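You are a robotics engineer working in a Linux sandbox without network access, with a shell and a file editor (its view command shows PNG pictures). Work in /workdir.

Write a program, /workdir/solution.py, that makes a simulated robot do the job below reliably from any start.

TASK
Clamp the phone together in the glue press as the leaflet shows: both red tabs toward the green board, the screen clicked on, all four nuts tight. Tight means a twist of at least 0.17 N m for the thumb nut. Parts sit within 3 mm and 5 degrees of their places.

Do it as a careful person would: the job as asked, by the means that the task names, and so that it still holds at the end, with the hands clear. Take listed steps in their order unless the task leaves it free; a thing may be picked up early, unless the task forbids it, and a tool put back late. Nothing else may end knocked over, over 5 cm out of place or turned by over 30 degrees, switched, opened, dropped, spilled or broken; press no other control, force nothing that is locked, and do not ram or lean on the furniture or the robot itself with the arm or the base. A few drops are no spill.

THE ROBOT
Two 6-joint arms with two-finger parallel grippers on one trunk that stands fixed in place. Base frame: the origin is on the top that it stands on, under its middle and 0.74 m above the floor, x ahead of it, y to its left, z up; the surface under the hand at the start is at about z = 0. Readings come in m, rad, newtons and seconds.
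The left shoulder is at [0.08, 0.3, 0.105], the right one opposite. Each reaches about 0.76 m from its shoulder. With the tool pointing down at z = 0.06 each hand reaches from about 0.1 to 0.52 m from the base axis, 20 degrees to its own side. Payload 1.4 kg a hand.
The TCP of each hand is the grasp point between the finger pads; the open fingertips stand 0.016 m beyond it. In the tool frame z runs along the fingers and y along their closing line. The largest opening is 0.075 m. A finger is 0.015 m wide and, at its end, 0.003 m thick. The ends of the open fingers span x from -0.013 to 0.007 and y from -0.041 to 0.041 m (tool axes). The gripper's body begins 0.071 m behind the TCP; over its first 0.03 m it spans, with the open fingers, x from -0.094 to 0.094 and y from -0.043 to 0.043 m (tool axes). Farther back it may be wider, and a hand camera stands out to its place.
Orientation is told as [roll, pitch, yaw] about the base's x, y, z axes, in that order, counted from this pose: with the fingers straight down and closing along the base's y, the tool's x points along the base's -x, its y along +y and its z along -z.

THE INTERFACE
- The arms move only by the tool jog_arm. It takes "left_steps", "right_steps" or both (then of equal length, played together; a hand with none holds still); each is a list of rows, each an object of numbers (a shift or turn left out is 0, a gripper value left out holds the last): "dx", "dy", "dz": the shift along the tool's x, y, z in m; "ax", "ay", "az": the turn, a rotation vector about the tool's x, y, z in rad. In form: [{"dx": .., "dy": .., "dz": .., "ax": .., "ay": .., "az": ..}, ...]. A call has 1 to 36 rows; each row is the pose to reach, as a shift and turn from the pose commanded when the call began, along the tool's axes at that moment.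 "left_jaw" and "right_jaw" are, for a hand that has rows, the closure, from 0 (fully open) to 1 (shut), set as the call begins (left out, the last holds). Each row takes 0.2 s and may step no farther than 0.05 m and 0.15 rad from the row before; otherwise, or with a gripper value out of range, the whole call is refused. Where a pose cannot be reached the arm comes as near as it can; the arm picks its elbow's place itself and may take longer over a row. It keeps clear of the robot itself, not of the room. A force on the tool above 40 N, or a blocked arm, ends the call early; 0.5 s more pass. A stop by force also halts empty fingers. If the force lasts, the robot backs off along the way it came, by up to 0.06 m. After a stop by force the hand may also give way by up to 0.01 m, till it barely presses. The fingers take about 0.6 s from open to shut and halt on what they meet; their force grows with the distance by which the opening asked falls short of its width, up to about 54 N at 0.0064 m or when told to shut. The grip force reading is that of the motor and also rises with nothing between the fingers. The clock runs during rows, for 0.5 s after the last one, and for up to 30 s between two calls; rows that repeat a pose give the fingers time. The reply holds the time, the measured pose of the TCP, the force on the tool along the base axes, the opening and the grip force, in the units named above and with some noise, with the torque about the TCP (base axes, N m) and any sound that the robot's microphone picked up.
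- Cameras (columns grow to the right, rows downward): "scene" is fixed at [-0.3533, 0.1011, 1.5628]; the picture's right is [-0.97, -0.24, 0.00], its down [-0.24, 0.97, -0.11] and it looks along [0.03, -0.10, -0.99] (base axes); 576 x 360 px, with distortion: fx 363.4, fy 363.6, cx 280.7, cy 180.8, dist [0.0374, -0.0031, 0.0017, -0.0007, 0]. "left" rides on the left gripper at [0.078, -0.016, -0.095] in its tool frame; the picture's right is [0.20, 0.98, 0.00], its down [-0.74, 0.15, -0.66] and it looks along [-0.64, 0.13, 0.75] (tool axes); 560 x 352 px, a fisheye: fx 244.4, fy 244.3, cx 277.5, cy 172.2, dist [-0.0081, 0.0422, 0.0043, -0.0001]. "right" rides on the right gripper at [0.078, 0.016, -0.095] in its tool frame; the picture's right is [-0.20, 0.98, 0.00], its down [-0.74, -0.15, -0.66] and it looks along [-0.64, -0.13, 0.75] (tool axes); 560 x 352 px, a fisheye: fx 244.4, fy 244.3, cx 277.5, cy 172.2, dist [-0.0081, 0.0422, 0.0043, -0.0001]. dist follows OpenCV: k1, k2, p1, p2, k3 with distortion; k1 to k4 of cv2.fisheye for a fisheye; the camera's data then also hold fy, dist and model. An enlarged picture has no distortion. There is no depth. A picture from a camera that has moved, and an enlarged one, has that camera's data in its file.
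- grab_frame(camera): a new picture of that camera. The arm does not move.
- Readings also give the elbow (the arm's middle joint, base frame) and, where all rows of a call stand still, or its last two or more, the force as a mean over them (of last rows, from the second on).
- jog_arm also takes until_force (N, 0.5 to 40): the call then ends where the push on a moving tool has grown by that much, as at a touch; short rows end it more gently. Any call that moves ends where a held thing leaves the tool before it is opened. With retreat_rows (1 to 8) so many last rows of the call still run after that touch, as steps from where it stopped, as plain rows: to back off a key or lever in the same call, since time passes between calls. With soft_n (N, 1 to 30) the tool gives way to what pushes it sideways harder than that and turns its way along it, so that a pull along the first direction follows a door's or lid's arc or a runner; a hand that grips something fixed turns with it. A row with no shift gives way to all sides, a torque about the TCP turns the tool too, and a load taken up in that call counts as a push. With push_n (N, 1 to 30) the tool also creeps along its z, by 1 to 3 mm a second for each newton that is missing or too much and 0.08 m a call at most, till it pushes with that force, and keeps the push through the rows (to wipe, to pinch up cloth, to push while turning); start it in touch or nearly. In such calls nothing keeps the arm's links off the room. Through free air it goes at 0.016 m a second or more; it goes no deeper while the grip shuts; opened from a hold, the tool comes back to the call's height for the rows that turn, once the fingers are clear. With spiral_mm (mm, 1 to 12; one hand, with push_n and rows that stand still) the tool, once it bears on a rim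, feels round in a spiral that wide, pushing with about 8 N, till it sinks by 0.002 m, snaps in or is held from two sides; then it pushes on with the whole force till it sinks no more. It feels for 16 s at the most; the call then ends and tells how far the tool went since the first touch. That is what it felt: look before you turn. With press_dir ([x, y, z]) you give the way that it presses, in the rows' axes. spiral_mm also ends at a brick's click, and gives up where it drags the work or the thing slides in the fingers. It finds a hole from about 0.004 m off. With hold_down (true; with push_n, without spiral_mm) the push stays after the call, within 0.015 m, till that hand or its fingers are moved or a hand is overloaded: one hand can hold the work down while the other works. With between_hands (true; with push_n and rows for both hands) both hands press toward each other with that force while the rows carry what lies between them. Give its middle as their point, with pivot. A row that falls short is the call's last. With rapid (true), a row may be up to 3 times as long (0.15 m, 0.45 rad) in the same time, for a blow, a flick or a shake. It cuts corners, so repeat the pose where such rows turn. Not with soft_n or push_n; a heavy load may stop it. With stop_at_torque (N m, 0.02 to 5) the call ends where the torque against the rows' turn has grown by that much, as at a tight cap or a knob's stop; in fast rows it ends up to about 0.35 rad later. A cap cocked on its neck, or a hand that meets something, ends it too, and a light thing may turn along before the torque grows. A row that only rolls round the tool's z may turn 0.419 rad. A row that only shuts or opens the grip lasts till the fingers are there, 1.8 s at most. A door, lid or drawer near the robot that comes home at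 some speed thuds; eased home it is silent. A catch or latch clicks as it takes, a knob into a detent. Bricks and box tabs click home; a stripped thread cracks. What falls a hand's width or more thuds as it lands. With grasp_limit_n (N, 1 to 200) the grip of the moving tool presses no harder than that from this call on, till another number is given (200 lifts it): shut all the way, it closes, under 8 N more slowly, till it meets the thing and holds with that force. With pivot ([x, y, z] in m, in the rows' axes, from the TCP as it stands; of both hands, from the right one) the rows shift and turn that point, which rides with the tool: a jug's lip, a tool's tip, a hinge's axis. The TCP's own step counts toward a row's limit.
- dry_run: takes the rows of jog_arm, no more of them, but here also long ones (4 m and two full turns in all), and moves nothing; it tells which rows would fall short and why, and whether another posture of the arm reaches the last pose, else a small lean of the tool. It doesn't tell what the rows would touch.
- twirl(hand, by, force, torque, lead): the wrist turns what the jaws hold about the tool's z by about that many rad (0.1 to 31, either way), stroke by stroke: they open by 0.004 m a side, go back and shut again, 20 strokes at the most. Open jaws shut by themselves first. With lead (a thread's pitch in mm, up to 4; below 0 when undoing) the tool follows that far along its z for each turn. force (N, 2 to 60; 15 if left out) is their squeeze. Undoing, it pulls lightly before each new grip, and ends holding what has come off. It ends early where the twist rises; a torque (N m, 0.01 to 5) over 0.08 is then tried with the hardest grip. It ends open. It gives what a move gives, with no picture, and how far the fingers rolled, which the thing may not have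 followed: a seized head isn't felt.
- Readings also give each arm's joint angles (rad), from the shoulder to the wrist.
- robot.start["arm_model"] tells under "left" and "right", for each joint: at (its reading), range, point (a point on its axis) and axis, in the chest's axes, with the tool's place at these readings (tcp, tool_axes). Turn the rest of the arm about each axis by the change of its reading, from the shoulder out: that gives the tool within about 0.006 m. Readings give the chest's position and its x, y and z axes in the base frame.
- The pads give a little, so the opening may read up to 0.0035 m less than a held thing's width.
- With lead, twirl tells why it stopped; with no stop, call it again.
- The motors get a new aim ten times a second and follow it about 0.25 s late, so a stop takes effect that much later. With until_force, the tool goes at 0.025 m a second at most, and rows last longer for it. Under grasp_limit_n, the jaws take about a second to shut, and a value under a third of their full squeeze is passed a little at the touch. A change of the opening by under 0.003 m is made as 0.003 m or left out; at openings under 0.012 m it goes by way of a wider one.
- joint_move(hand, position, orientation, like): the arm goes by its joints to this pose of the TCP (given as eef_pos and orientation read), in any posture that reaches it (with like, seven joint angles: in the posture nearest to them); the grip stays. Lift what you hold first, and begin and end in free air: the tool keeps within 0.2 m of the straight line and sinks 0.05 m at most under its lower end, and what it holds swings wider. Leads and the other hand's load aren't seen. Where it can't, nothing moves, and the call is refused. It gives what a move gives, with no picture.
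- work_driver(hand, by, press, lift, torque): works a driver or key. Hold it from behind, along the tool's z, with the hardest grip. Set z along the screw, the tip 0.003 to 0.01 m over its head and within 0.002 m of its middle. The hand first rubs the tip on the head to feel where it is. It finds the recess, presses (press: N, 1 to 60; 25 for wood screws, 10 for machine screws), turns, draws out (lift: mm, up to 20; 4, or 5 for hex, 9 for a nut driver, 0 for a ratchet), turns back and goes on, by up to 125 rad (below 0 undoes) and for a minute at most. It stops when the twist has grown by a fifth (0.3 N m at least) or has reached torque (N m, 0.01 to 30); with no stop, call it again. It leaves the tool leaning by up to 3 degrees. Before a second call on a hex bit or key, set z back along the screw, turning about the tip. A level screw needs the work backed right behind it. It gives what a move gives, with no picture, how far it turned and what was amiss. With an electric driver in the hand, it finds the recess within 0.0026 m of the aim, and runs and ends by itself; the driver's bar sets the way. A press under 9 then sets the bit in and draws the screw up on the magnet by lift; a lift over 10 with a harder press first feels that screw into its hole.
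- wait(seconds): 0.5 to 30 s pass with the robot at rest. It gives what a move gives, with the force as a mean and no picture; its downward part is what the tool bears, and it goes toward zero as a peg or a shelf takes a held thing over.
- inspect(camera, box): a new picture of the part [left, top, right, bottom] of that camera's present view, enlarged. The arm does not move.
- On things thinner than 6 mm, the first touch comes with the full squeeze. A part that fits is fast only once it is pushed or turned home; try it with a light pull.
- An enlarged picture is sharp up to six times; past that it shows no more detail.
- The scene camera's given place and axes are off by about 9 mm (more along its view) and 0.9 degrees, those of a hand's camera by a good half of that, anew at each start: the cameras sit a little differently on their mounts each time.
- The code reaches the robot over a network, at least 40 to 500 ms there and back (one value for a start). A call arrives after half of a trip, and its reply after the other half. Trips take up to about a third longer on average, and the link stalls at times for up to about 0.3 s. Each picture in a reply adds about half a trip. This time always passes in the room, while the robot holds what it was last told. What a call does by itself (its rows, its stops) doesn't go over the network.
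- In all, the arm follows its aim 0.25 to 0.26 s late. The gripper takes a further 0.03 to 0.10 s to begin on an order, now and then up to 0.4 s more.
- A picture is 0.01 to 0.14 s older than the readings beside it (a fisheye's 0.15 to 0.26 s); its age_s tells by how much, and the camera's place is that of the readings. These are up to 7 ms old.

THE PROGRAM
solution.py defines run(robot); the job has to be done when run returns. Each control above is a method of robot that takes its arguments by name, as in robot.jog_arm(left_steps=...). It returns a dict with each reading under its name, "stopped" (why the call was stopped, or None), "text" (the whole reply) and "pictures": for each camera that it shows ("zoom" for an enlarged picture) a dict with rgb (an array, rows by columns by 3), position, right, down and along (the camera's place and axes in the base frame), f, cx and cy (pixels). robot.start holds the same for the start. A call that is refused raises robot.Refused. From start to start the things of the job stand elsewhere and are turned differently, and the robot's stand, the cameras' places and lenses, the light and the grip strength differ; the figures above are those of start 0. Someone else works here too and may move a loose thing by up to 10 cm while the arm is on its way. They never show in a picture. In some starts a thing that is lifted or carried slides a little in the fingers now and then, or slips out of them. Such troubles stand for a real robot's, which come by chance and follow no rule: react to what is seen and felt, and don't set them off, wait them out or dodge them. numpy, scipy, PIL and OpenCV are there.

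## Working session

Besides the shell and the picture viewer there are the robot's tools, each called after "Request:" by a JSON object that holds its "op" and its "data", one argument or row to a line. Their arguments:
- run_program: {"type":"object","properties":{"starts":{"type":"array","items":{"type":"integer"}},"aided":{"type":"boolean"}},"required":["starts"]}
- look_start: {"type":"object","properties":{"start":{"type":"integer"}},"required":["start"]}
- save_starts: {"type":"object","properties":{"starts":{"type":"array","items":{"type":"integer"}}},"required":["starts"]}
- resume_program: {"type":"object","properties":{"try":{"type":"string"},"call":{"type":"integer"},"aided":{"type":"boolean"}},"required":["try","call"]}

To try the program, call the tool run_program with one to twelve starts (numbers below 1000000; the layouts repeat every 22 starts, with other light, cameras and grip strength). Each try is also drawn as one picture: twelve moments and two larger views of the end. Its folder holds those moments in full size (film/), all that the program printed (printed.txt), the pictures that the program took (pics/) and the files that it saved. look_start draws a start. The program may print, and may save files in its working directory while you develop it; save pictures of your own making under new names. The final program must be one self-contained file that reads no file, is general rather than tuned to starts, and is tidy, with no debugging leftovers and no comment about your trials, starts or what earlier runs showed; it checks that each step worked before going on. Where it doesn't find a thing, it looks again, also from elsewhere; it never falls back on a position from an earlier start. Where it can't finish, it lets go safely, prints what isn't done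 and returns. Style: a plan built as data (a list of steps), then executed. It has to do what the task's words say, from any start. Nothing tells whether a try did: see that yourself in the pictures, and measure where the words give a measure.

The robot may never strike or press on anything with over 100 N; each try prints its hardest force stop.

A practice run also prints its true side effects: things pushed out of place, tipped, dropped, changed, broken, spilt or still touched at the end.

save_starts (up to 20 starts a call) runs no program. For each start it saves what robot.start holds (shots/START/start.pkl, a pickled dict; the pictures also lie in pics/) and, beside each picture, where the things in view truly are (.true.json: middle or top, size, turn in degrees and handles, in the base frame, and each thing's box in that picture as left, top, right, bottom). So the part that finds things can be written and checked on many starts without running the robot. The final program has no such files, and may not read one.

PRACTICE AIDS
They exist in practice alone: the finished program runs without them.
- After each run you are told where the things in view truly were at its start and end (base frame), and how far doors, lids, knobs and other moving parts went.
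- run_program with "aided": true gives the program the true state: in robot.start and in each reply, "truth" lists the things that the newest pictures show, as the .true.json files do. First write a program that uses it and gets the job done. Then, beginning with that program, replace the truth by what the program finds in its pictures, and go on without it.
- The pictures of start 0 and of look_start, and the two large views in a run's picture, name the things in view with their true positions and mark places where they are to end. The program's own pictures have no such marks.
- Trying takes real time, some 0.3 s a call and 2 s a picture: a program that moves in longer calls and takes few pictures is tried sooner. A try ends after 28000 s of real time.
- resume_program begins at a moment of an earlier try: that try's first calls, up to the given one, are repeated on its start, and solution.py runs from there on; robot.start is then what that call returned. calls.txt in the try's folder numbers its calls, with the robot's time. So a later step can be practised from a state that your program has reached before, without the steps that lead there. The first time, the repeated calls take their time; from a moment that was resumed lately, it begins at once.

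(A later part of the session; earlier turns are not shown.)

Request:
{"op": "run_program", "data": {
  "starts": [19,7,6,0,1,5,10,11,12,14,16,17],
  "aided": true
}}

```text
start 19: the program ran to its end; ended at 1904 s after 898 calls; force stops 0; side effects: none; picture: runs/023_start19/film.png
truly, at the start (base frame, m): end stop middle [0.368, 0.24, 0.013], turned -165.0 degrees; end stop middle [0.331, 0.078, 0.013], turned -95.0 degrees; open phone body middle [0.111, 0.483, 0.015], turned -104.0 degrees; slim battery middle [0.259, 0.33, 0.002], turned 179.0 degrees; press pad middle [0.233, -0.037, 0.016], turned -87.0 degrees; pressure plate middle [0.144, 0.134, 0.019], turned 48.0 degrees; clamp bar middle [0.398, -0.03, 0.017], turned 3.0 degrees; clamp bar middle [0.448, -0.028, 0.017], turned 3.0 degrees; replacement screen middle [0.204, 0.46, 0.013], turned -104.0 degrees; thumb nut middle [0.475, 0.122, 0.007], turned 127.0 degrees; thumb nut middle [0.476, 0.372, 0.007], turned 36.0 degrees; thumb nut middle [0.367, 0.521, 0.007], turned 92.0 degrees; thumb nut middle [0.519, -0.035, 0.007], turned -120.0 degrees; leaflet middle [0.614, 0.21, 0.133], turned -90.0 degrees; parts rest middle [0.201, 0.46, 0.006], turned -104.0 degrees; parts rest middle [0.336, -0.033, 0.006], turned -87.0 degrees
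truly, at the end (base frame, m): end stop middle [0.265, 0.277, 0.025], turned 90.0 degrees; end stop middle [0.265, 0.143, 0.025], turned -90.0 degrees; open phone body middle [0.266, 0.209, 0.023], turned -90.0 degrees; press pad middle [0.265, 0.211, 0.032], turned -90.0 degrees; pressure plate middle [0.265, 0.21, 0.049], turned 90.0 degrees; clamp bar middle [0.266, 0.175, 0.047], turned 90.0 degrees; clamp bar middle [0.264, 0.245, 0.047], turned 90.0 degrees; replacement screen middle [0.266, 0.209, 0.027], turned -90.0 degrees; thumb nut middle [0.218, 0.246, 0.059], turned -91.0 degrees; thumb nut middle [0.218, 0.174, 0.059], turned -104.0 degrees; thumb nut middle [0.312, 0.174, 0.059], turned -38.0 degrees; thumb nut middle [0.312, 0.246, 0.059], turned 139.0 degrees; parts rest middle [0.201, 0.46, 0.006], turned -104.0 degrees; cracked lcd middle [0.24, 0.72, 0.015], turned -90.0 degrees; parts rest middle [0.24, 0.72, 0.006], turned -90.0 degrees; scrap tray middle [0.37, 0.71, 0.012], turned -90.0 degrees
[#898 t=1904 r=3104] DONE cpu 196

start 7: the program ran to its end; ended at 1076 s after 423 calls; force stops 0; side effects: none; picture: runs/023_start7/film.png
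truly, at the start (base frame, m): end stop middle [0.35, 0.034, 0.013], turned 114.0 degrees; end stop middle [0.417, 0.002, 0.013], turned -45.0 degrees; open phone body middle [0.433, 0.438, 0.015], turned -126.0 degrees; slim battery middle [0.504, 0.1, 0.002], turned -84.0 degrees; press pad middle [0.161, 0.045, 0.016], turned -135.0 degrees; pressure plate middle [0.232, 0.215, 0.013], turned -130.0 degrees; clamp bar middle [0.277, -0.072, 0.017], turned -45.0 degrees; clamp bar middle [0.313, -0.107, 0.017], turned -45.0 degrees; replacement screen middle [0.511, 0.382, 0.013], turned -126.0 degrees; thumb nut middle [0.514, 0.186, 0.007], turned -4.0 degrees; thumb nut middle [0.422, 0.113, 0.007], turned 141.0 degrees; thumb nut middle [0.384, -0.23, 0.007], turned -161.0 degrees; thumb nut middle [0.121, -0.064, 0.007], turned 23.0 degrees; parts rest middle [0.509, 0.384, 0.006], turned -126.0 degrees; parts rest middle [0.233, -0.028, 0.006], turned -135.0 degrees; leaflet middle [0.573, -0.064, 0.133], turned -135.0 degrees
truly, at the end (base frame, m): end stop middle [0.288, 0.126, 0.025], turned -135.0 degrees; end stop middle [0.383, 0.221, 0.025], turned 45.0 degrees; open phone body middle [0.335, 0.173, 0.023], turned -135.0 degrees; press pad middle [0.336, 0.173, 0.033], turned -135.0 degrees; pressure plate middle [0.335, 0.173, 0.05], turned 45.0 degrees; clamp bar middle [0.31, 0.147, 0.048], turned -136.0 degrees; clamp bar middle [0.313, -0.108, 0.017], turned -45.0 degrees; replacement screen middle [0.335, 0.173, 0.028], turned -135.0 degrees; thumb nut middle [0.514, 0.186, 0.007], turned -4.0 degrees; thumb nut middle [0.422, 0.113, 0.007], turned 141.0 degrees; thumb nut middle [0.384, -0.23, 0.007], turned -161.0 degrees; thumb nut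 middle [0.121, -0.064, 0.007], turned 23.0 degrees; parts rest middle [0.233, -0.028, 0.006], turned -135.0 degrees; leaflet middle [0.573, -0.064, 0.133], turned -135.0 degrees; parts rest middle [0.509, 0.384, 0.006], turned -126.0 degrees
Trouble: the battery does not sit in its place.
Trouble: the left arm did not get through.
Trouble: the left arm did not get through.
Trouble: the left arm did not get through.
Trouble: the left arm did not get through.
Trouble: the left arm did not get through.
Trouble: the left arm did not get through.
Trouble: the left arm did not get through.
Trouble: the left arm did not get through.
[#423 t=1076 r=1778] Not done: put clamp bar 2 over its studs; screw nut 1 on cpu 205

start 6: the program ran to its end; ended at 1884 s after 932 calls; force stops 0; side effects: none; picture: runs/023_start6/film.png
truly, at the start (base frame, m): end stop middle [0.394, 0.181, 0.013], turned -99.0 degrees; end stop middle [0.365, 0.095, 0.013], turned 12.0 degrees; open phone body middle [0.263, 0.284, 0.015], turned -81.0 degrees; slim battery middle [0.37, 0.39, 0.01], turned 72.0 degrees; press pad middle [0.233, -0.173, 0.016], turned -83.0 degrees; pressure plate middle [0.325, -0.161, 0.025], turned -83.0 degrees; clamp bar middle [0.396, -0.152, 0.017], turned 7.0 degrees; clamp bar middle [0.446, -0.145, 0.017], turned 7.0 degrees; replacement screen middle [0.358, 0.298, 0.013], turned -81.0 degrees; thumb nut middle [0.466, 0.017, 0.007], turned 178.0 degrees; thumb nut middle [0.444, 0.068, 0.007], turned -167.0 degrees; parts rest middle [0.355, 0.298, 0.006], turned -81.0 degrees; parts rest middle [0.335, -0.16, 0.006], turned -83.0 degrees; scrap tray middle [0.37, 0.56, 0.012], turned -90.0 degrees; leaflet middle [0.614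, 0.06, 0.133], turned -90.0 degrees; cracked lcd middle [0.24, 0.57, 0.015], turned -90.0 degrees
truly, at the end (base frame, m): end stop middle [0.265, -0.007, 0.025], turned -90.0 degrees; end stop middle [0.265, 0.127, 0.025], turned 90.0 degrees; open phone body middle [0.265, 0.061, 0.023], turned -90.0 degrees; press pad middle [0.264, 0.061, 0.032], turned -90.0 degrees; pressure plate middle [0.266, 0.061, 0.049], turned -90.0 degrees; clamp bar middle [0.266, 0.096, 0.047], turned 90.0 degrees; clamp bar middle [0.266, 0.024, 0.047], turned -90.0 degrees; replacement screen middle [0.265, 0.061, 0.027], turned -90.0 degrees; thumb nut middle [0.312, 0.024, 0.059], turned -166.0 degrees; thumb nut middle [0.312, 0.096, 0.059], turned 143.0 degrees; thumb nut middle [0.218, 0.024, 0.059], turned -36.0 degrees; thumb nut middle [0.218, 0.096, 0.059], turned 131.0 degrees; cracked lcd middle [0.24, 0.57, 0.015], turned -90.0 degrees; parts rest middle [0.24, 0.57, 0.006], turned -90.0 degrees; scrap tray middle [0.37, 0.56, 0.012], turned -90.0 degrees; parts rest middle [0.355, 0.298, 0.006], turned -81.0 degrees
[#932 t=1884 r=3151] DONE cpu 187

start 0: the program ran to its end; ended at 2341 s after 1151 calls; force stops 0; side effects: none; picture: runs/023_start0/film.png
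truly, at the start (base frame, m): end stop middle [0.433, -0.056, 0.013], turned 12.0 degrees; end stop middle [0.349, -0.11, 0.013], turned 180.0 degrees; open phone body middle [0.238, 0.121, 0.015], turned -91.0 degrees; slim battery middle [0.11, -0.015, 0.002], turned 87.0 degrees; press pad middle [0.247, -0.312, 0.016], turned -85.0 degrees; pressure plate middle [0.347, -0.294, 0.025], turned 83.0 degrees; clamp bar middle [0.411, -0.298, 0.017], turned 5.0 degrees; clamp bar middle [0.461, -0.293, 0.017], turned 5.0 degrees; replacement screen middle [0.334, 0.12, 0.013], turned -91.0 degrees; thumb nut middle [0.179, 0.006, 0.007], turned -65.0 degrees; thumb nut middle [0.089, 0.181, 0.007], turned 2.0 degrees; thumb nut middle [0.239, 0.024, 0.007], turned 79.0 degrees; thumb nut middle [0.151, -0.137, 0.007], turned 92.0 degrees; parts rest middle [0.349, -0.303, 0.006], turned -85.0 degrees; scrap tray middle [0.37, 0.41, 0.012], turned -90.0 degrees; parts rest middle [0.331, 0.12, 0.006], turned -91.0 degrees
truly, at the end (base frame, m): end stop middle [0.265, -0.157, 0.025], turned -90.0 degrees; end stop middle [0.265, -0.023, 0.025], turned 90.0 degrees; open phone body middle [0.265, -0.091, 0.023], turned -90.0 degrees; slim battery middle [0.265, -0.081, 0.024], turned -90.0 degrees; press pad middle [0.264, -0.09, 0.033], turned -91.0 degrees; pressure plate middle [0.266, -0.089, 0.05], turned 89.0 degrees; clamp bar middle [0.265, -0.125, 0.048], turned -91.0 degrees; clamp bar middle [0.265, -0.055, 0.048], turned -90.0 degrees; replacement screen middle [0.265, -0.091, 0.028], turned -91.0 degrees; thumb nut middle [0.312, -0.126, 0.059], turned -147.0 degrees; thumb nut middle [0.312, -0.054, 0.059], turned 138.0 degrees; thumb nut middle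 [0.218, -0.054, 0.059], turned 42.0 degrees; thumb nut middle [0.218, -0.126, 0.06], turned -65.0 degrees; handset back cover middle [0.255, 0.61, 0.038], turned -90.0 degrees; handset chassis middle [0.255, 0.61, 0.028], turned -90.0 degrees; scrap tray middle [0.37, 0.41, 0.012], turned -90.0 degrees
Trouble: the battery does not sit in its place.
Trouble: the battery does not sit in its place.
Trouble: the battery does not sit in its place.
Trouble: the right arm did not get through.
Trouble: the fingers did not get down beside a nut.
Trouble: the fingers did not get down beside a nut.
[#1151 t=2341 r=3923] DONE cpu 316

start 1: the program ran to its end; ended at 2232 s after 1083 calls; force stops 0; side effects: none; picture: runs/023_start1/film.png
truly, at the start (base frame, m): end stop middle [0.373, -0.043, 0.013], turned 104.0 degrees; end stop middle [0.417, -0.175, 0.013], turned -20.0 degrees; open phone body middle [0.145, 0.172, 0.015], turned -112.0 degrees; slim battery middle [0.469, 0.249, 0.002], turned -39.0 degrees; press pad middle [0.191, -0.382, 0.016], turned -72.0 degrees; pressure plate middle [0.28, -0.353, 0.025], turned -72.0 degrees; clamp bar middle [0.348, -0.33, 0.017], turned 18.0 degrees; clamp bar middle [0.396, -0.315, 0.017], turned 18.0 degrees; replacement screen middle [0.234, 0.137, 0.013], turned -112.0 degrees; thumb nut middle [0.237, -0.209, 0.007], turned 83.0 degrees; thumb nut middle [0.445, 0.069, 0.007], turned 51.0 degrees; thumb nut middle [0.421, -0.475, 0.007], turned -79.0 degrees; scrap tray middle [0.37, 0.41, 0.012], turned -90.0 degrees; parts rest middle [0.289, -0.35, 0.006], turned -72.0 degrees; cracked lcd middle [0.24, 0.42, 0.015], turned -90.0 degrees; parts rest middle [0.24, 0.42, 0.006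], turned -90.0 degrees
truly, at the end (base frame, m): end stop middle [0.265, -0.023, 0.026], turned 90.0 degrees; end stop middle [0.266, -0.157, 0.027], turned -89.0 degrees; open phone body middle [0.265, -0.089, 0.023], turned -90.0 degrees; press pad middle [0.266, -0.089, 0.033], turned 91.0 degrees; pressure plate middle [0.266, -0.088, 0.049], turned 92.0 degrees; clamp bar middle [0.265, -0.055, 0.047], turned -90.0 degrees; clamp bar middle [0.265, -0.125, 0.047], turned -90.0 degrees; replacement screen middle [0.265, -0.089, 0.028], turned -90.0 degrees; thumb nut middle [0.218, -0.126, 0.059], turned -146.0 degrees; thumb nut middle [0.312, -0.054, 0.059], turned -29.0 degrees; thumb nut middle [0.312, -0.126, 0.059], turned 159.0 degrees; thumb nut middle [0.218, -0.054, 0.06], turned -28.0 degrees; handset back cover middle [0.255, 0.61, 0.038], turned -90.0 degrees; parts rest middle [0.289, -0.35, 0.006], turned -72.0 degrees; scrap tray middle [0.37, 0.41, 0.012], turned -90.0 degrees; parts rest middle [0.231, 0.138, 0.006], turned -112.0 degrees
Trouble: the battery does not sit in its place.
Trouble: the fingers did not get down beside a nut.
[#1083 t=2232 r=3917] DONE cpu 216

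start 5: the program ran to its end; ended at 2033 s after 920 calls; force stops 0; side effects: none; picture: runs/023_start5/film.png
truly, at the start (base frame, m): end stop middle [0.43, 0.055, 0.013], turned 26.0 degrees; end stop middle [0.37, -0.143, 0.013], turned 152.0 degrees; open phone body middle [0.232, 0.175, 0.015], turned -90.0 degrees; slim battery middle [0.467, 0.187, 0.008], turned -100.0 degrees; press pad middle [0.233, -0.304, 0.016], turned -82.0 degrees; pressure plate middle [0.154, -0.151, 0.013], turned -92.0 degrees; clamp bar middle [0.396, -0.282, 0.017], turned 8.0 degrees; clamp bar middle [0.446, -0.275, 0.017], turned 8.0 degrees; replacement screen middle [0.328, 0.175, 0.013], turned -90.0 degrees; thumb nut middle [0.37, 0.269, 0.007], turned -91.0 degrees; parts rest middle [0.335, -0.29, 0.006], turned -82.0 degrees; parts rest middle [0.325, 0.175, 0.006], turned -90.0 degrees; scrap tray middle [0.37, 0.46, 0.012], turned -90.0 degrees; cracked lcd middle [0.24, 0.47, 0.015], turned -90.0 degrees; parts rest middle [0.24, 0.47, 0.006], turned -90.0 degrees; leaflet middle [0.603, -0.108, 0.133], turned -89.0 degrees
truly, at the end (base frame, m): end stop middle [0.265, 0.027, 0.025], turned 90.0 degrees; end stop middle [0.265, -0.107, 0.025], turned -91.0 degrees; open phone body middle [0.266, -0.039, 0.023], turned -90.0 degrees; press pad middle [0.265, -0.041, 0.033], turned 90.0 degrees; pressure plate middle [0.264, -0.039, 0.05], turned 90.0 degrees; clamp bar middle [0.266, -0.075, 0.047], turned -90.0 degrees; clamp bar middle [0.264, -0.005, 0.048], turned 90.0 degrees; replacement screen middle [0.266, -0.039, 0.028], turned -90.0 degrees; thumb nut middle [0.312, -0.076, 0.059], turned -69.0 degrees; thumb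 nut middle [0.218, -0.004, 0.06], turned -91.0 degrees; thumb nut middle [0.218, -0.076, 0.059], turned -58.0 degrees; thumb nut middle [0.312, -0.004, 0.059], turned -125.0 degrees; parts rest middle [0.24, 0.47, 0.006], turned -90.0 degrees; handset back cover middle [0.255, 0.66, 0.038], turned -90.0 degrees; scrap tray middle [0.37, 0.46, 0.012], turned -90.0 degrees; parts rest middle [0.335, -0.29, 0.006], turned -82.0 degrees
Trouble: the end stop is not where it was.
[#920 t=2033 r=3230] DONE cpu 218

start 10: the program ran to its end; ended at 2236 s after 972 calls; force stops 0; side effects: none; picture: runs/023_start10/film.png
truly, at the start (base frame, m): end stop middle [0.413, 0.094, 0.013], turned -101.0 degrees; end stop middle [0.425, -0.034, 0.013], turned -104.0 degrees; open phone body middle [0.248, 0.197, 0.015], turned -89.0 degrees; slim battery middle [0.342, 0.284, 0.011], turned 54.0 degrees; press pad middle [0.177, -0.208, 0.016], turned -99.0 degrees; pressure plate middle [0.268, -0.238, 0.025], turned 96.0 degrees; clamp bar middle [0.34, -0.233, 0.017], turned -9.0 degrees; clamp bar middle [0.39, -0.24, 0.017], turned -9.0 degrees; replacement screen middle [0.344, 0.199, 0.013], turned -89.0 degrees; thumb nut middle [0.156, 0.074, 0.007], turned -54.0 degrees; thumb nut middle [0.468, -0.351, 0.007], turned 122.0 degrees; thumb nut middle [0.449, -0.125, 0.007], turned -162.0 degrees; parts rest middle [0.341, 0.199, 0.006], turned -89.0 degrees; parts rest middle [0.279, -0.224, 0.006], turned -99.0 degrees; scrap tray middle [0.37, 0.51, 0.012], turned -90.0 degrees; cracked lcd middle [0.24, 0.52, 0.015], turned -90.0 degrees
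truly, at the end (base frame, m): end stop middle [0.265, 0.077, 0.025], turned 90.0 degrees; end stop middle [0.265, -0.057, 0.025], turned -91.0 degrees; open phone body middle [0.265, 0.011, 0.023], turned -90.0 degrees; press pad middle [0.266, 0.01, 0.032], turned -90.0 degrees; pressure plate middle [0.264, 0.01, 0.049], turned 90.0 degrees; clamp bar middle [0.266, 0.045, 0.047], turned -90.0 degrees; clamp bar middle [0.266, -0.025, 0.047], turned -90.0 degrees; replacement screen middle [0.265, 0.011, 0.027], turned -90.0 degrees; thumb nut middle [0.312, -0.026, 0.059], turned -106.0 degrees; thumb nut middle [0.312, 0.046, 0.059], turned 110.0 degrees; thumb nut middle [0.218, -0.026, 0.059], turned 71.0 degrees; thumb nut middle [0.218, 0.046, 0.059], turned 97.0 degrees; parts rest middle [0.24, 0.52, 0.006], turned -90.0 degrees; scrap tray middle [0.37, 0.51, 0.012], turned -90.0 degrees; handset back cover middle [0.255, 0.71, 0.038], turned -90.0 degrees; parts rest middle [0.279, -0.224, 0.006], turned -99.0 degrees
Trouble: the end stop is not where it was.
[#972 t=2236 r=3606] DONE cpu 198

start 11: the program ran to its end; ended at 1249 s after 456 calls; force stops 0; side effects: none; picture: runs/023_start11/film.png
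truly, at the start (base frame, m): end stop middle [0.408, 0.065, 0.013], turned -13.0 degrees; end stop middle [0.414, -0.051, 0.013], turned -12.0 degrees; open phone body middle [0.177, 0.223, 0.015], turned -92.0 degrees; slim battery middle [0.306, 0.22, 0.016], turned -57.0 degrees; press pad middle [0.209, -0.223, 0.016], turned -83.0 degrees; pressure plate middle [0.301, -0.212, 0.025], turned -83.0 degrees; clamp bar middle [0.373, -0.204, 0.017], turned 7.0 degrees; clamp bar middle [0.422, -0.198, 0.017], turned 7.0 degrees; replacement screen middle [0.272, 0.219, 0.013], turned -92.0 degrees; thumb nut middle [0.121, -0.016, 0.007], turned -51.0 degrees; thumb nut middle [0.062, -0.066, 0.007], turned 142.0 degrees; thumb nut middle [0.173, 0.112, 0.007], turned 75.0 degrees; thumb nut middle [0.225, -0.123, 0.007], turned -29.0 degrees; parts rest middle [0.311, -0.211, 0.006], turned -83.0 degrees; parts rest middle [0.269, 0.219, 0.006], turned -92.0 degrees; scrap tray middle [0.37, 0.51, 0.012], turned -90.0 degrees
truly, at the end (base frame, m): end stop middle [0.265, -0.057, 0.025], turned -90.0 degrees; end stop middle [0.265, 0.077, 0.025], turned 90.0 degrees; press pad middle [0.264, 0.008, 0.033], turned -90.0 degrees; pressure plate middle [0.301, -0.212, 0.025], turned -83.0 degrees; clamp bar middle [0.373, -0.204, 0.017], turned 7.0 degrees; clamp bar middle [0.422, -0.198, 0.017], turned 7.0 degrees; replacement screen middle [0.264, 0.011, 0.028], turned -90.0 degrees; thumb nut middle [0.121, -0.016, 0.007], turned -51.0 degrees; thumb nut middle [0.062, -0.066, 0.007], turned 142.0 degrees; thumb nut middle [0.173, 0.112, 0.007], turned 75.0 degrees; thumb nut middle [0.225, -0.123, 0.007], turned -29.0 degrees; cracked lcd middle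 [0.24, 0.52, 0.015], turned -90.0 degrees; parts rest middle [0.24, 0.52, 0.006], turned -90.0 degrees; scrap tray middle [0.37, 0.51, 0.012], turned -90.0 degrees; cover thumb screw middle [0.255, 0.657, 0.044], turned -90.0 degrees; parts rest middle [0.269, 0.219, 0.006], turned -92.0 degrees
Trouble: the left arm did not get through.
Trouble: the pad does not sit in its place.
Trouble: no pad is to be seen.
Trouble: no pad is to be seen.
Trouble: no pad is to be seen.
Trouble: no pad is to be seen.
Trouble: no pad is to be seen.
Trouble: no pad is to be seen.
Trouble: no pad is to be seen.
[#456 t=1249 r=1972] Not done: lay the pad on the screen; lay the pressure plate on the pad cpu 266

start 12: the program ran to its end; ended at 2141 s after 1071 calls; force stops 0; side effects: none; picture: runs/023_start12/film.png
truly, at the start (base frame, m): end stop middle [0.369, -0.038, 0.013], turned -107.0 degrees; end stop middle [0.45, -0.149, 0.013], turned 162.0 degrees; open phone body middle [0.213, 0.108, 0.015], turned -86.0 degrees; slim battery middle [0.254, 0.229, 0.002], turned -170.0 degrees; press pad middle [0.219, -0.288, 0.016], turned -97.0 degrees; pressure plate middle [0.309, -0.278, 0.025], turned -82.0 degrees; clamp bar middle [0.382, -0.309, 0.017], turned -7.0 degrees; clamp bar middle [0.432, -0.315, 0.017], turned -7.0 degrees; replacement screen middle [0.309, 0.114, 0.013], turned -86.0 degrees; thumb nut middle [0.39, -0.156, 0.007], turned -79.0 degrees; parts rest middle [0.321, -0.301, 0.006], turned -97.0 degrees; scrap tray middle [0.37, 0.41, 0.012], turned -90.0 degrees; cracked lcd middle [0.24, 0.42, 0.015], turned -90.0 degrees; parts rest middle [0.24, 0.42, 0.006], turned -90.0 degrees; parts rest middle [0.306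, 0.114, 0.006], turned -86.0 degrees; leaflet middle [0.599, -0.122, 0.133], turned -88.0 degrees
truly, at the end (base frame, m): end stop middle [0.265, -0.157, 0.025], turned -89.0 degrees; end stop middle [0.265, -0.023, 0.025], turned 90.0 degrees; open phone body middle [0.264, -0.089, 0.023], turned -90.0 degrees; press pad middle [0.265, -0.09, 0.033], turned -90.0 degrees; pressure plate middle [0.265, -0.089, 0.049], turned -90.0 degrees; clamp bar middle [0.265, -0.125, 0.047], turned -90.0 degrees; clamp bar middle [0.264, -0.055, 0.047], turned -90.0 degrees; replacement screen middle [0.264, -0.089, 0.028], turned -90.0 degrees; thumb nut middle [0.218, -0.126, 0.059], turned 159.0 degrees; thumb nut middle [0.312, -0.054, 0.059], turned -12.0 degrees; thumb nut middle [0.218, -0.054, 0.06], turned 138.0 degrees; thumb nut middle [0.312, -0.126, 0.059], turned -150.0 degrees; handset back cover middle [0.255, 0.61, 0.038], turned -90.0 degrees; scrap tray middle [0.37, 0.41, 0.012], turned -90.0 degrees; parts rest middle [0.321, -0.301, 0.006], turned -97.0 degrees; parts rest middle [0.306, 0.114, 0.006], turned -86.0 degrees
Trouble: the pressure plate does not sit in its place.
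Trouble: the thumb nut could not be fetched.
[#1071 t=2141 r=3652] DONE cpu 261

start 14: the program did not end by itself; ended at 789 s after 333 calls; force stops 0; side effects: none; picture: runs/023_start14/film.png
truly, at the start (base frame, m): end stop middle [0.36, 0.143, 0.013], turned 81.0 degrees; end stop middle [0.379, 0.004, 0.013], turned 174.0 degrees; open phone body middle [0.243, 0.264, 0.015], turned -92.0 degrees; slim battery middle [0.172, 0.088, 0.008], turned -124.0 degrees; press pad middle [0.202, -0.258, 0.016], turned -89.0 degrees; pressure plate middle [0.283, -0.301, 0.022], turned -88.0 degrees; clamp bar middle [0.367, -0.255, 0.017], turned 1.0 degrees; clamp bar middle [0.417, -0.254, 0.017], turned 1.0 degrees; replacement screen middle [0.339, 0.26, 0.013], turned -92.0 degrees; thumb nut middle [0.266, 0.154, 0.007], turned -47.0 degrees; thumb nut middle [0.375, 0.083, 0.007], turned -79.0 degrees; thumb nut middle [0.356, -0.135, 0.007], turned -168.0 degrees; thumb nut middle [0.039, -0.091, 0.007], turned -156.0 degrees; parts rest middle [0.336, 0.26, 0.006], turned -92.0 degrees; parts rest middle [0.305, -0.256, 0.006], turned -89.0 degrees; scrap tray middle [0.37, 0.51, 0.012], turned -90.0 degrees
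truly, at the end (base frame, m): end stop middle [0.265, 0.077, 0.025], turned 90.0 degrees; end stop middle [0.265, -0.057, 0.025], turned -90.0 degrees; open phone body middle [0.264, 0.01, 0.023], turned -90.0 degrees; press pad middle [0.265, 0.009, 0.033], turned -90.0 degrees; pressure plate middle [0.265, 0.009, 0.05], turned 90.0 degrees; clamp bar middle [0.265, 0.045, 0.048], turned -90.0 degrees; clamp bar middle [0.266, -0.026, 0.048], turned -90.0 degrees; replacement screen middle [0.264, 0.01, 0.028], turned -90.0 degrees; thumb nut middle [0.266, 0.154, 0.007], turned -47.0 degrees; thumb nut middle [0.375, 0.083, 0.007], turned -79.0 degrees; thumb nut middle [0.356, -0.135, 0.007], turned -168.0 degrees; thumb nut middle [0.039, -0.091, 0.007], turned -156.0 degrees; scrap tray middle [0.37, 0.51, 0.012], turned -90.0 degrees; parts rest middle [0.335, 0.26, 0.006], turned -92.0 degrees; handset back cover middle [0.255, 0.71, 0.038], turned -90.0 degrees; parts rest middle [0.305, -0.256, 0.006], turned -89.0 degrees
Trouble: the fingers did not get down beside the battery.
Trouble: the pressure plate is not in the fingers.

start 16: the program ran to its end; ended at 2188 s after 1014 calls; force stops 0; side effects: none; picture: runs/023_start16/film.png
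truly, at the start (base frame, m): end stop middle [0.465, 0.079, 0.013], turned -29.0 degrees; end stop middle [0.115, 0.027, 0.013], turned 95.0 degrees; open phone body middle [0.248, 0.212, 0.015], turned -75.0 degrees; slim battery middle [0.382, 0.071, 0.002], turned -168.0 degrees; press pad middle [0.212, -0.228, 0.016], turned -86.0 degrees; pressure plate middle [0.314, -0.253, 0.024], turned 104.0 degrees; clamp bar middle [0.377, -0.217, 0.017], turned 4.0 degrees; clamp bar middle [0.427, -0.214, 0.017], turned 4.0 degrees; replacement screen middle [0.34, 0.237, 0.013], turned -75.0 degrees; thumb nut middle [0.38, 0.127, 0.007], turned -47.0 degrees; thumb nut middle [0.367, -0.047, 0.007], turned -67.0 degrees; parts rest middle [0.337, 0.237, 0.006], turned -75.0 degrees; parts rest middle [0.315, -0.221, 0.006], turned -86.0 degrees; scrap tray middle [0.37, 0.51, 0.012], turned -90.0 degrees; cracked lcd middle [0.24, 0.52, 0.015], turned -90.0 degrees; parts rest middle [0.24, 0.52, 0.006], turned -90.0 degrees
truly, at the end (base frame, m): end stop middle [0.265, 0.077, 0.025], turned 90.0 degrees; end stop middle [0.264, -0.057, 0.025], turned -89.0 degrees; open phone body middle [0.264, 0.011, 0.023], turned -90.0 degrees; press pad middle [0.263, 0.009, 0.032], turned -90.0 degrees; pressure plate middle [0.264, 0.01, 0.049], turned -89.0 degrees; clamp bar middle [0.266, 0.046, 0.047], turned -90.0 degrees; clamp bar middle [0.265, -0.025, 0.047], turned -90.0 degrees; replacement screen middle [0.264, 0.011, 0.027], turned -90.0 degrees; thumb nut middle [0.312, -0.026, 0.059], turned -23.0 degrees; thumb nut middle [0.312, 0.046, 0.059], turned -133.0 degrees; thumb nut middle [0.218, -0.026, 0.059], turned -68.0 degrees; thumb nut middle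 [0.218, 0.046, 0.059], turned 2.0 degrees; parts rest middle [0.24, 0.52, 0.006], turned -90.0 degrees; scrap tray middle [0.37, 0.51, 0.012], turned -90.0 degrees; handset back cover middle [0.255, 0.71, 0.038], turned -90.0 degrees; parts rest middle [0.337, 0.237, 0.006], turned -75.0 degrees
Trouble: the fingers did not get down beside a nut.
[#1014 t=2188 r=3827] DONE cpu 208

start 17: the program ran to its end; ended at 6415 s after 3593 calls; force stops 0; side effects: none; picture: runs/023_start17/film.png
truly, at the start (base frame, m): end stop middle [0.397, 0.114, 0.013], turned 130.0 degrees; end stop middle [0.421, 0.018, 0.013], turned 149.0 degrees; open phone body middle [0.192, 0.228, 0.015], turned -90.0 degrees; slim battery middle [0.406, 0.299, 0.002], turned 163.0 degrees; press pad middle [0.201, -0.233, 0.016], turned -106.0 degrees; pressure plate middle [0.314, -0.135, 0.02], turned -93.0 degrees; clamp bar middle [0.359, -0.28, 0.017], turned -16.0 degrees; clamp bar middle [0.407, -0.294, 0.017], turned -16.0 degrees; replacement screen middle [0.288, 0.228, 0.013], turned -90.0 degrees; thumb nut middle [0.402, -0.067, 0.007], turned 103.0 degrees; thumb nut middle [0.288, 0.122, 0.007], turned -107.0 degrees; parts rest middle [0.3, -0.262, 0.006], turned -106.0 degrees; parts rest middle [0.285, 0.228, 0.006], turned -90.0 degrees; scrap tray middle [0.37, 0.51, 0.012], turned -90.0 degrees; leaflet middle [0.581, 0.067, 0.133], turned -89.0 degrees; cracked lcd middle [0.24, 0.52, 0.015], turned -90.0 degrees
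truly, at the end (base frame, m): end stop middle [0.269, -0.085, 0.028], turned 86.0 degrees; end stop middle [0.278, 0.077, 0.041], turned 83.0 degrees; open phone body middle [0.264, 0.012, 0.023], turned -90.0 degrees; press pad middle [0.271, 0.007, 0.032], turned -94.0 degrees; pressure plate middle [0.27, 0.007, 0.049], turned -93.0 degrees; clamp bar middle [0.266, 0.046, 0.047], turned -90.0 degrees; clamp bar middle [0.266, -0.027, 0.047], turned 90.0 degrees; replacement screen middle [0.264, 0.012, 0.027], turned -94.0 degrees; thumb nut middle [0.218, 0.046, 0.059], turned 49.0 degrees; thumb nut middle [0.312, 0.046, 0.059], turned -151.0 degrees; thumb nut middle [0.312, -0.026, 0.059], turned -135.0 degrees; thumb nut middle [0.218, -0.026, 0.059], turned 166.0 degrees; scrap tray middle [0.37, 0.51, 0.012], turned -90.0 degrees; parts rest middle [0.3, -0.262, 0.006], turned -106.0 degrees; handset back cover middle [0.255, 0.71, 0.038], turned -90.0 degrees; parts rest middle [0.285, 0.228, 0.006], turned -90.0 degrees
Trouble: the fingers did not get down beside a nut.
Trouble: the press does not show where it should.
Trouble: the nuts do not get tight on a closed phone.
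Trouble: the nuts do not get tight on a closed phone.
Trouble: the nuts do not get tight on a closed phone.
Trouble: the nuts do not get tight on a closed phone.
Trouble: the end stop does not show in its place.
Trouble: the end stop does not show in its place.
Trouble: the end stop does not show in its place.
Trouble: the end stop does not show in its place.
Trouble: the end stop does not show in its place.
Trouble: the end stop does not show in its place.
Trouble: the end stop does not show in its place.
Trouble: the end stop does not show in its place.
[#3593 t=6415 r=10578] Not done: look the work over cpu 531
```

```bash
cd /workdir; ls; ls dev runs | head -120; wc -l dev/p*.py
```

```text
dev
pics
runs
shots
solution.py
start0
tmp
dev:
base.py
build.sh
e1.py
e10.py
e11.py
e12.py
e13.py
e14.py
e15.py
e2.py
e3.py
e4.py
e5.py
e6.py
e7.py
e8.py
e9.py
ed.py
full.py
lab.py
p0_geom.py
p1_model.py
p2_parts.py
p3_vision.py
p4_arm.py
p5_bench.py
p6_grasp.py
p7_work.py
rec.py
wrap.py

runs:
002_start1
003_start0
004_start0
005_start0
006_start0
007_start22
008_start12
008_start19
008_start7
008_start9
009_start12
010_start0
010_start12
011_start0
012_start0
013_start0
014_start0
015_start0
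017_start0
018_start0
019_start0
020_start15
020_start19
020_start2
020_start8
021_start13
021_start15
021_start19
021_start3
021_start4
021_start6
021_start7
021_start9
022_start13
022_start15
022_start19
022_start3
022_start4
022_start6
022_start7
022_start9
023_start0
023_start1
023_start10
023_start11
023_start12
023_start14
023_start16
023_start17
023_start19
023_start5
023_start6
023_start7
   117 dev/p0_geom.py
   129 dev/p1_model.py
   128 dev/p2_parts.py
   398 dev/p3_vision.py
   300 dev/p4_arm.py
   385 dev/p5_bench.py
   178 dev/p6_grasp.py
   591 dev/p7_work.py
  2226 total
```

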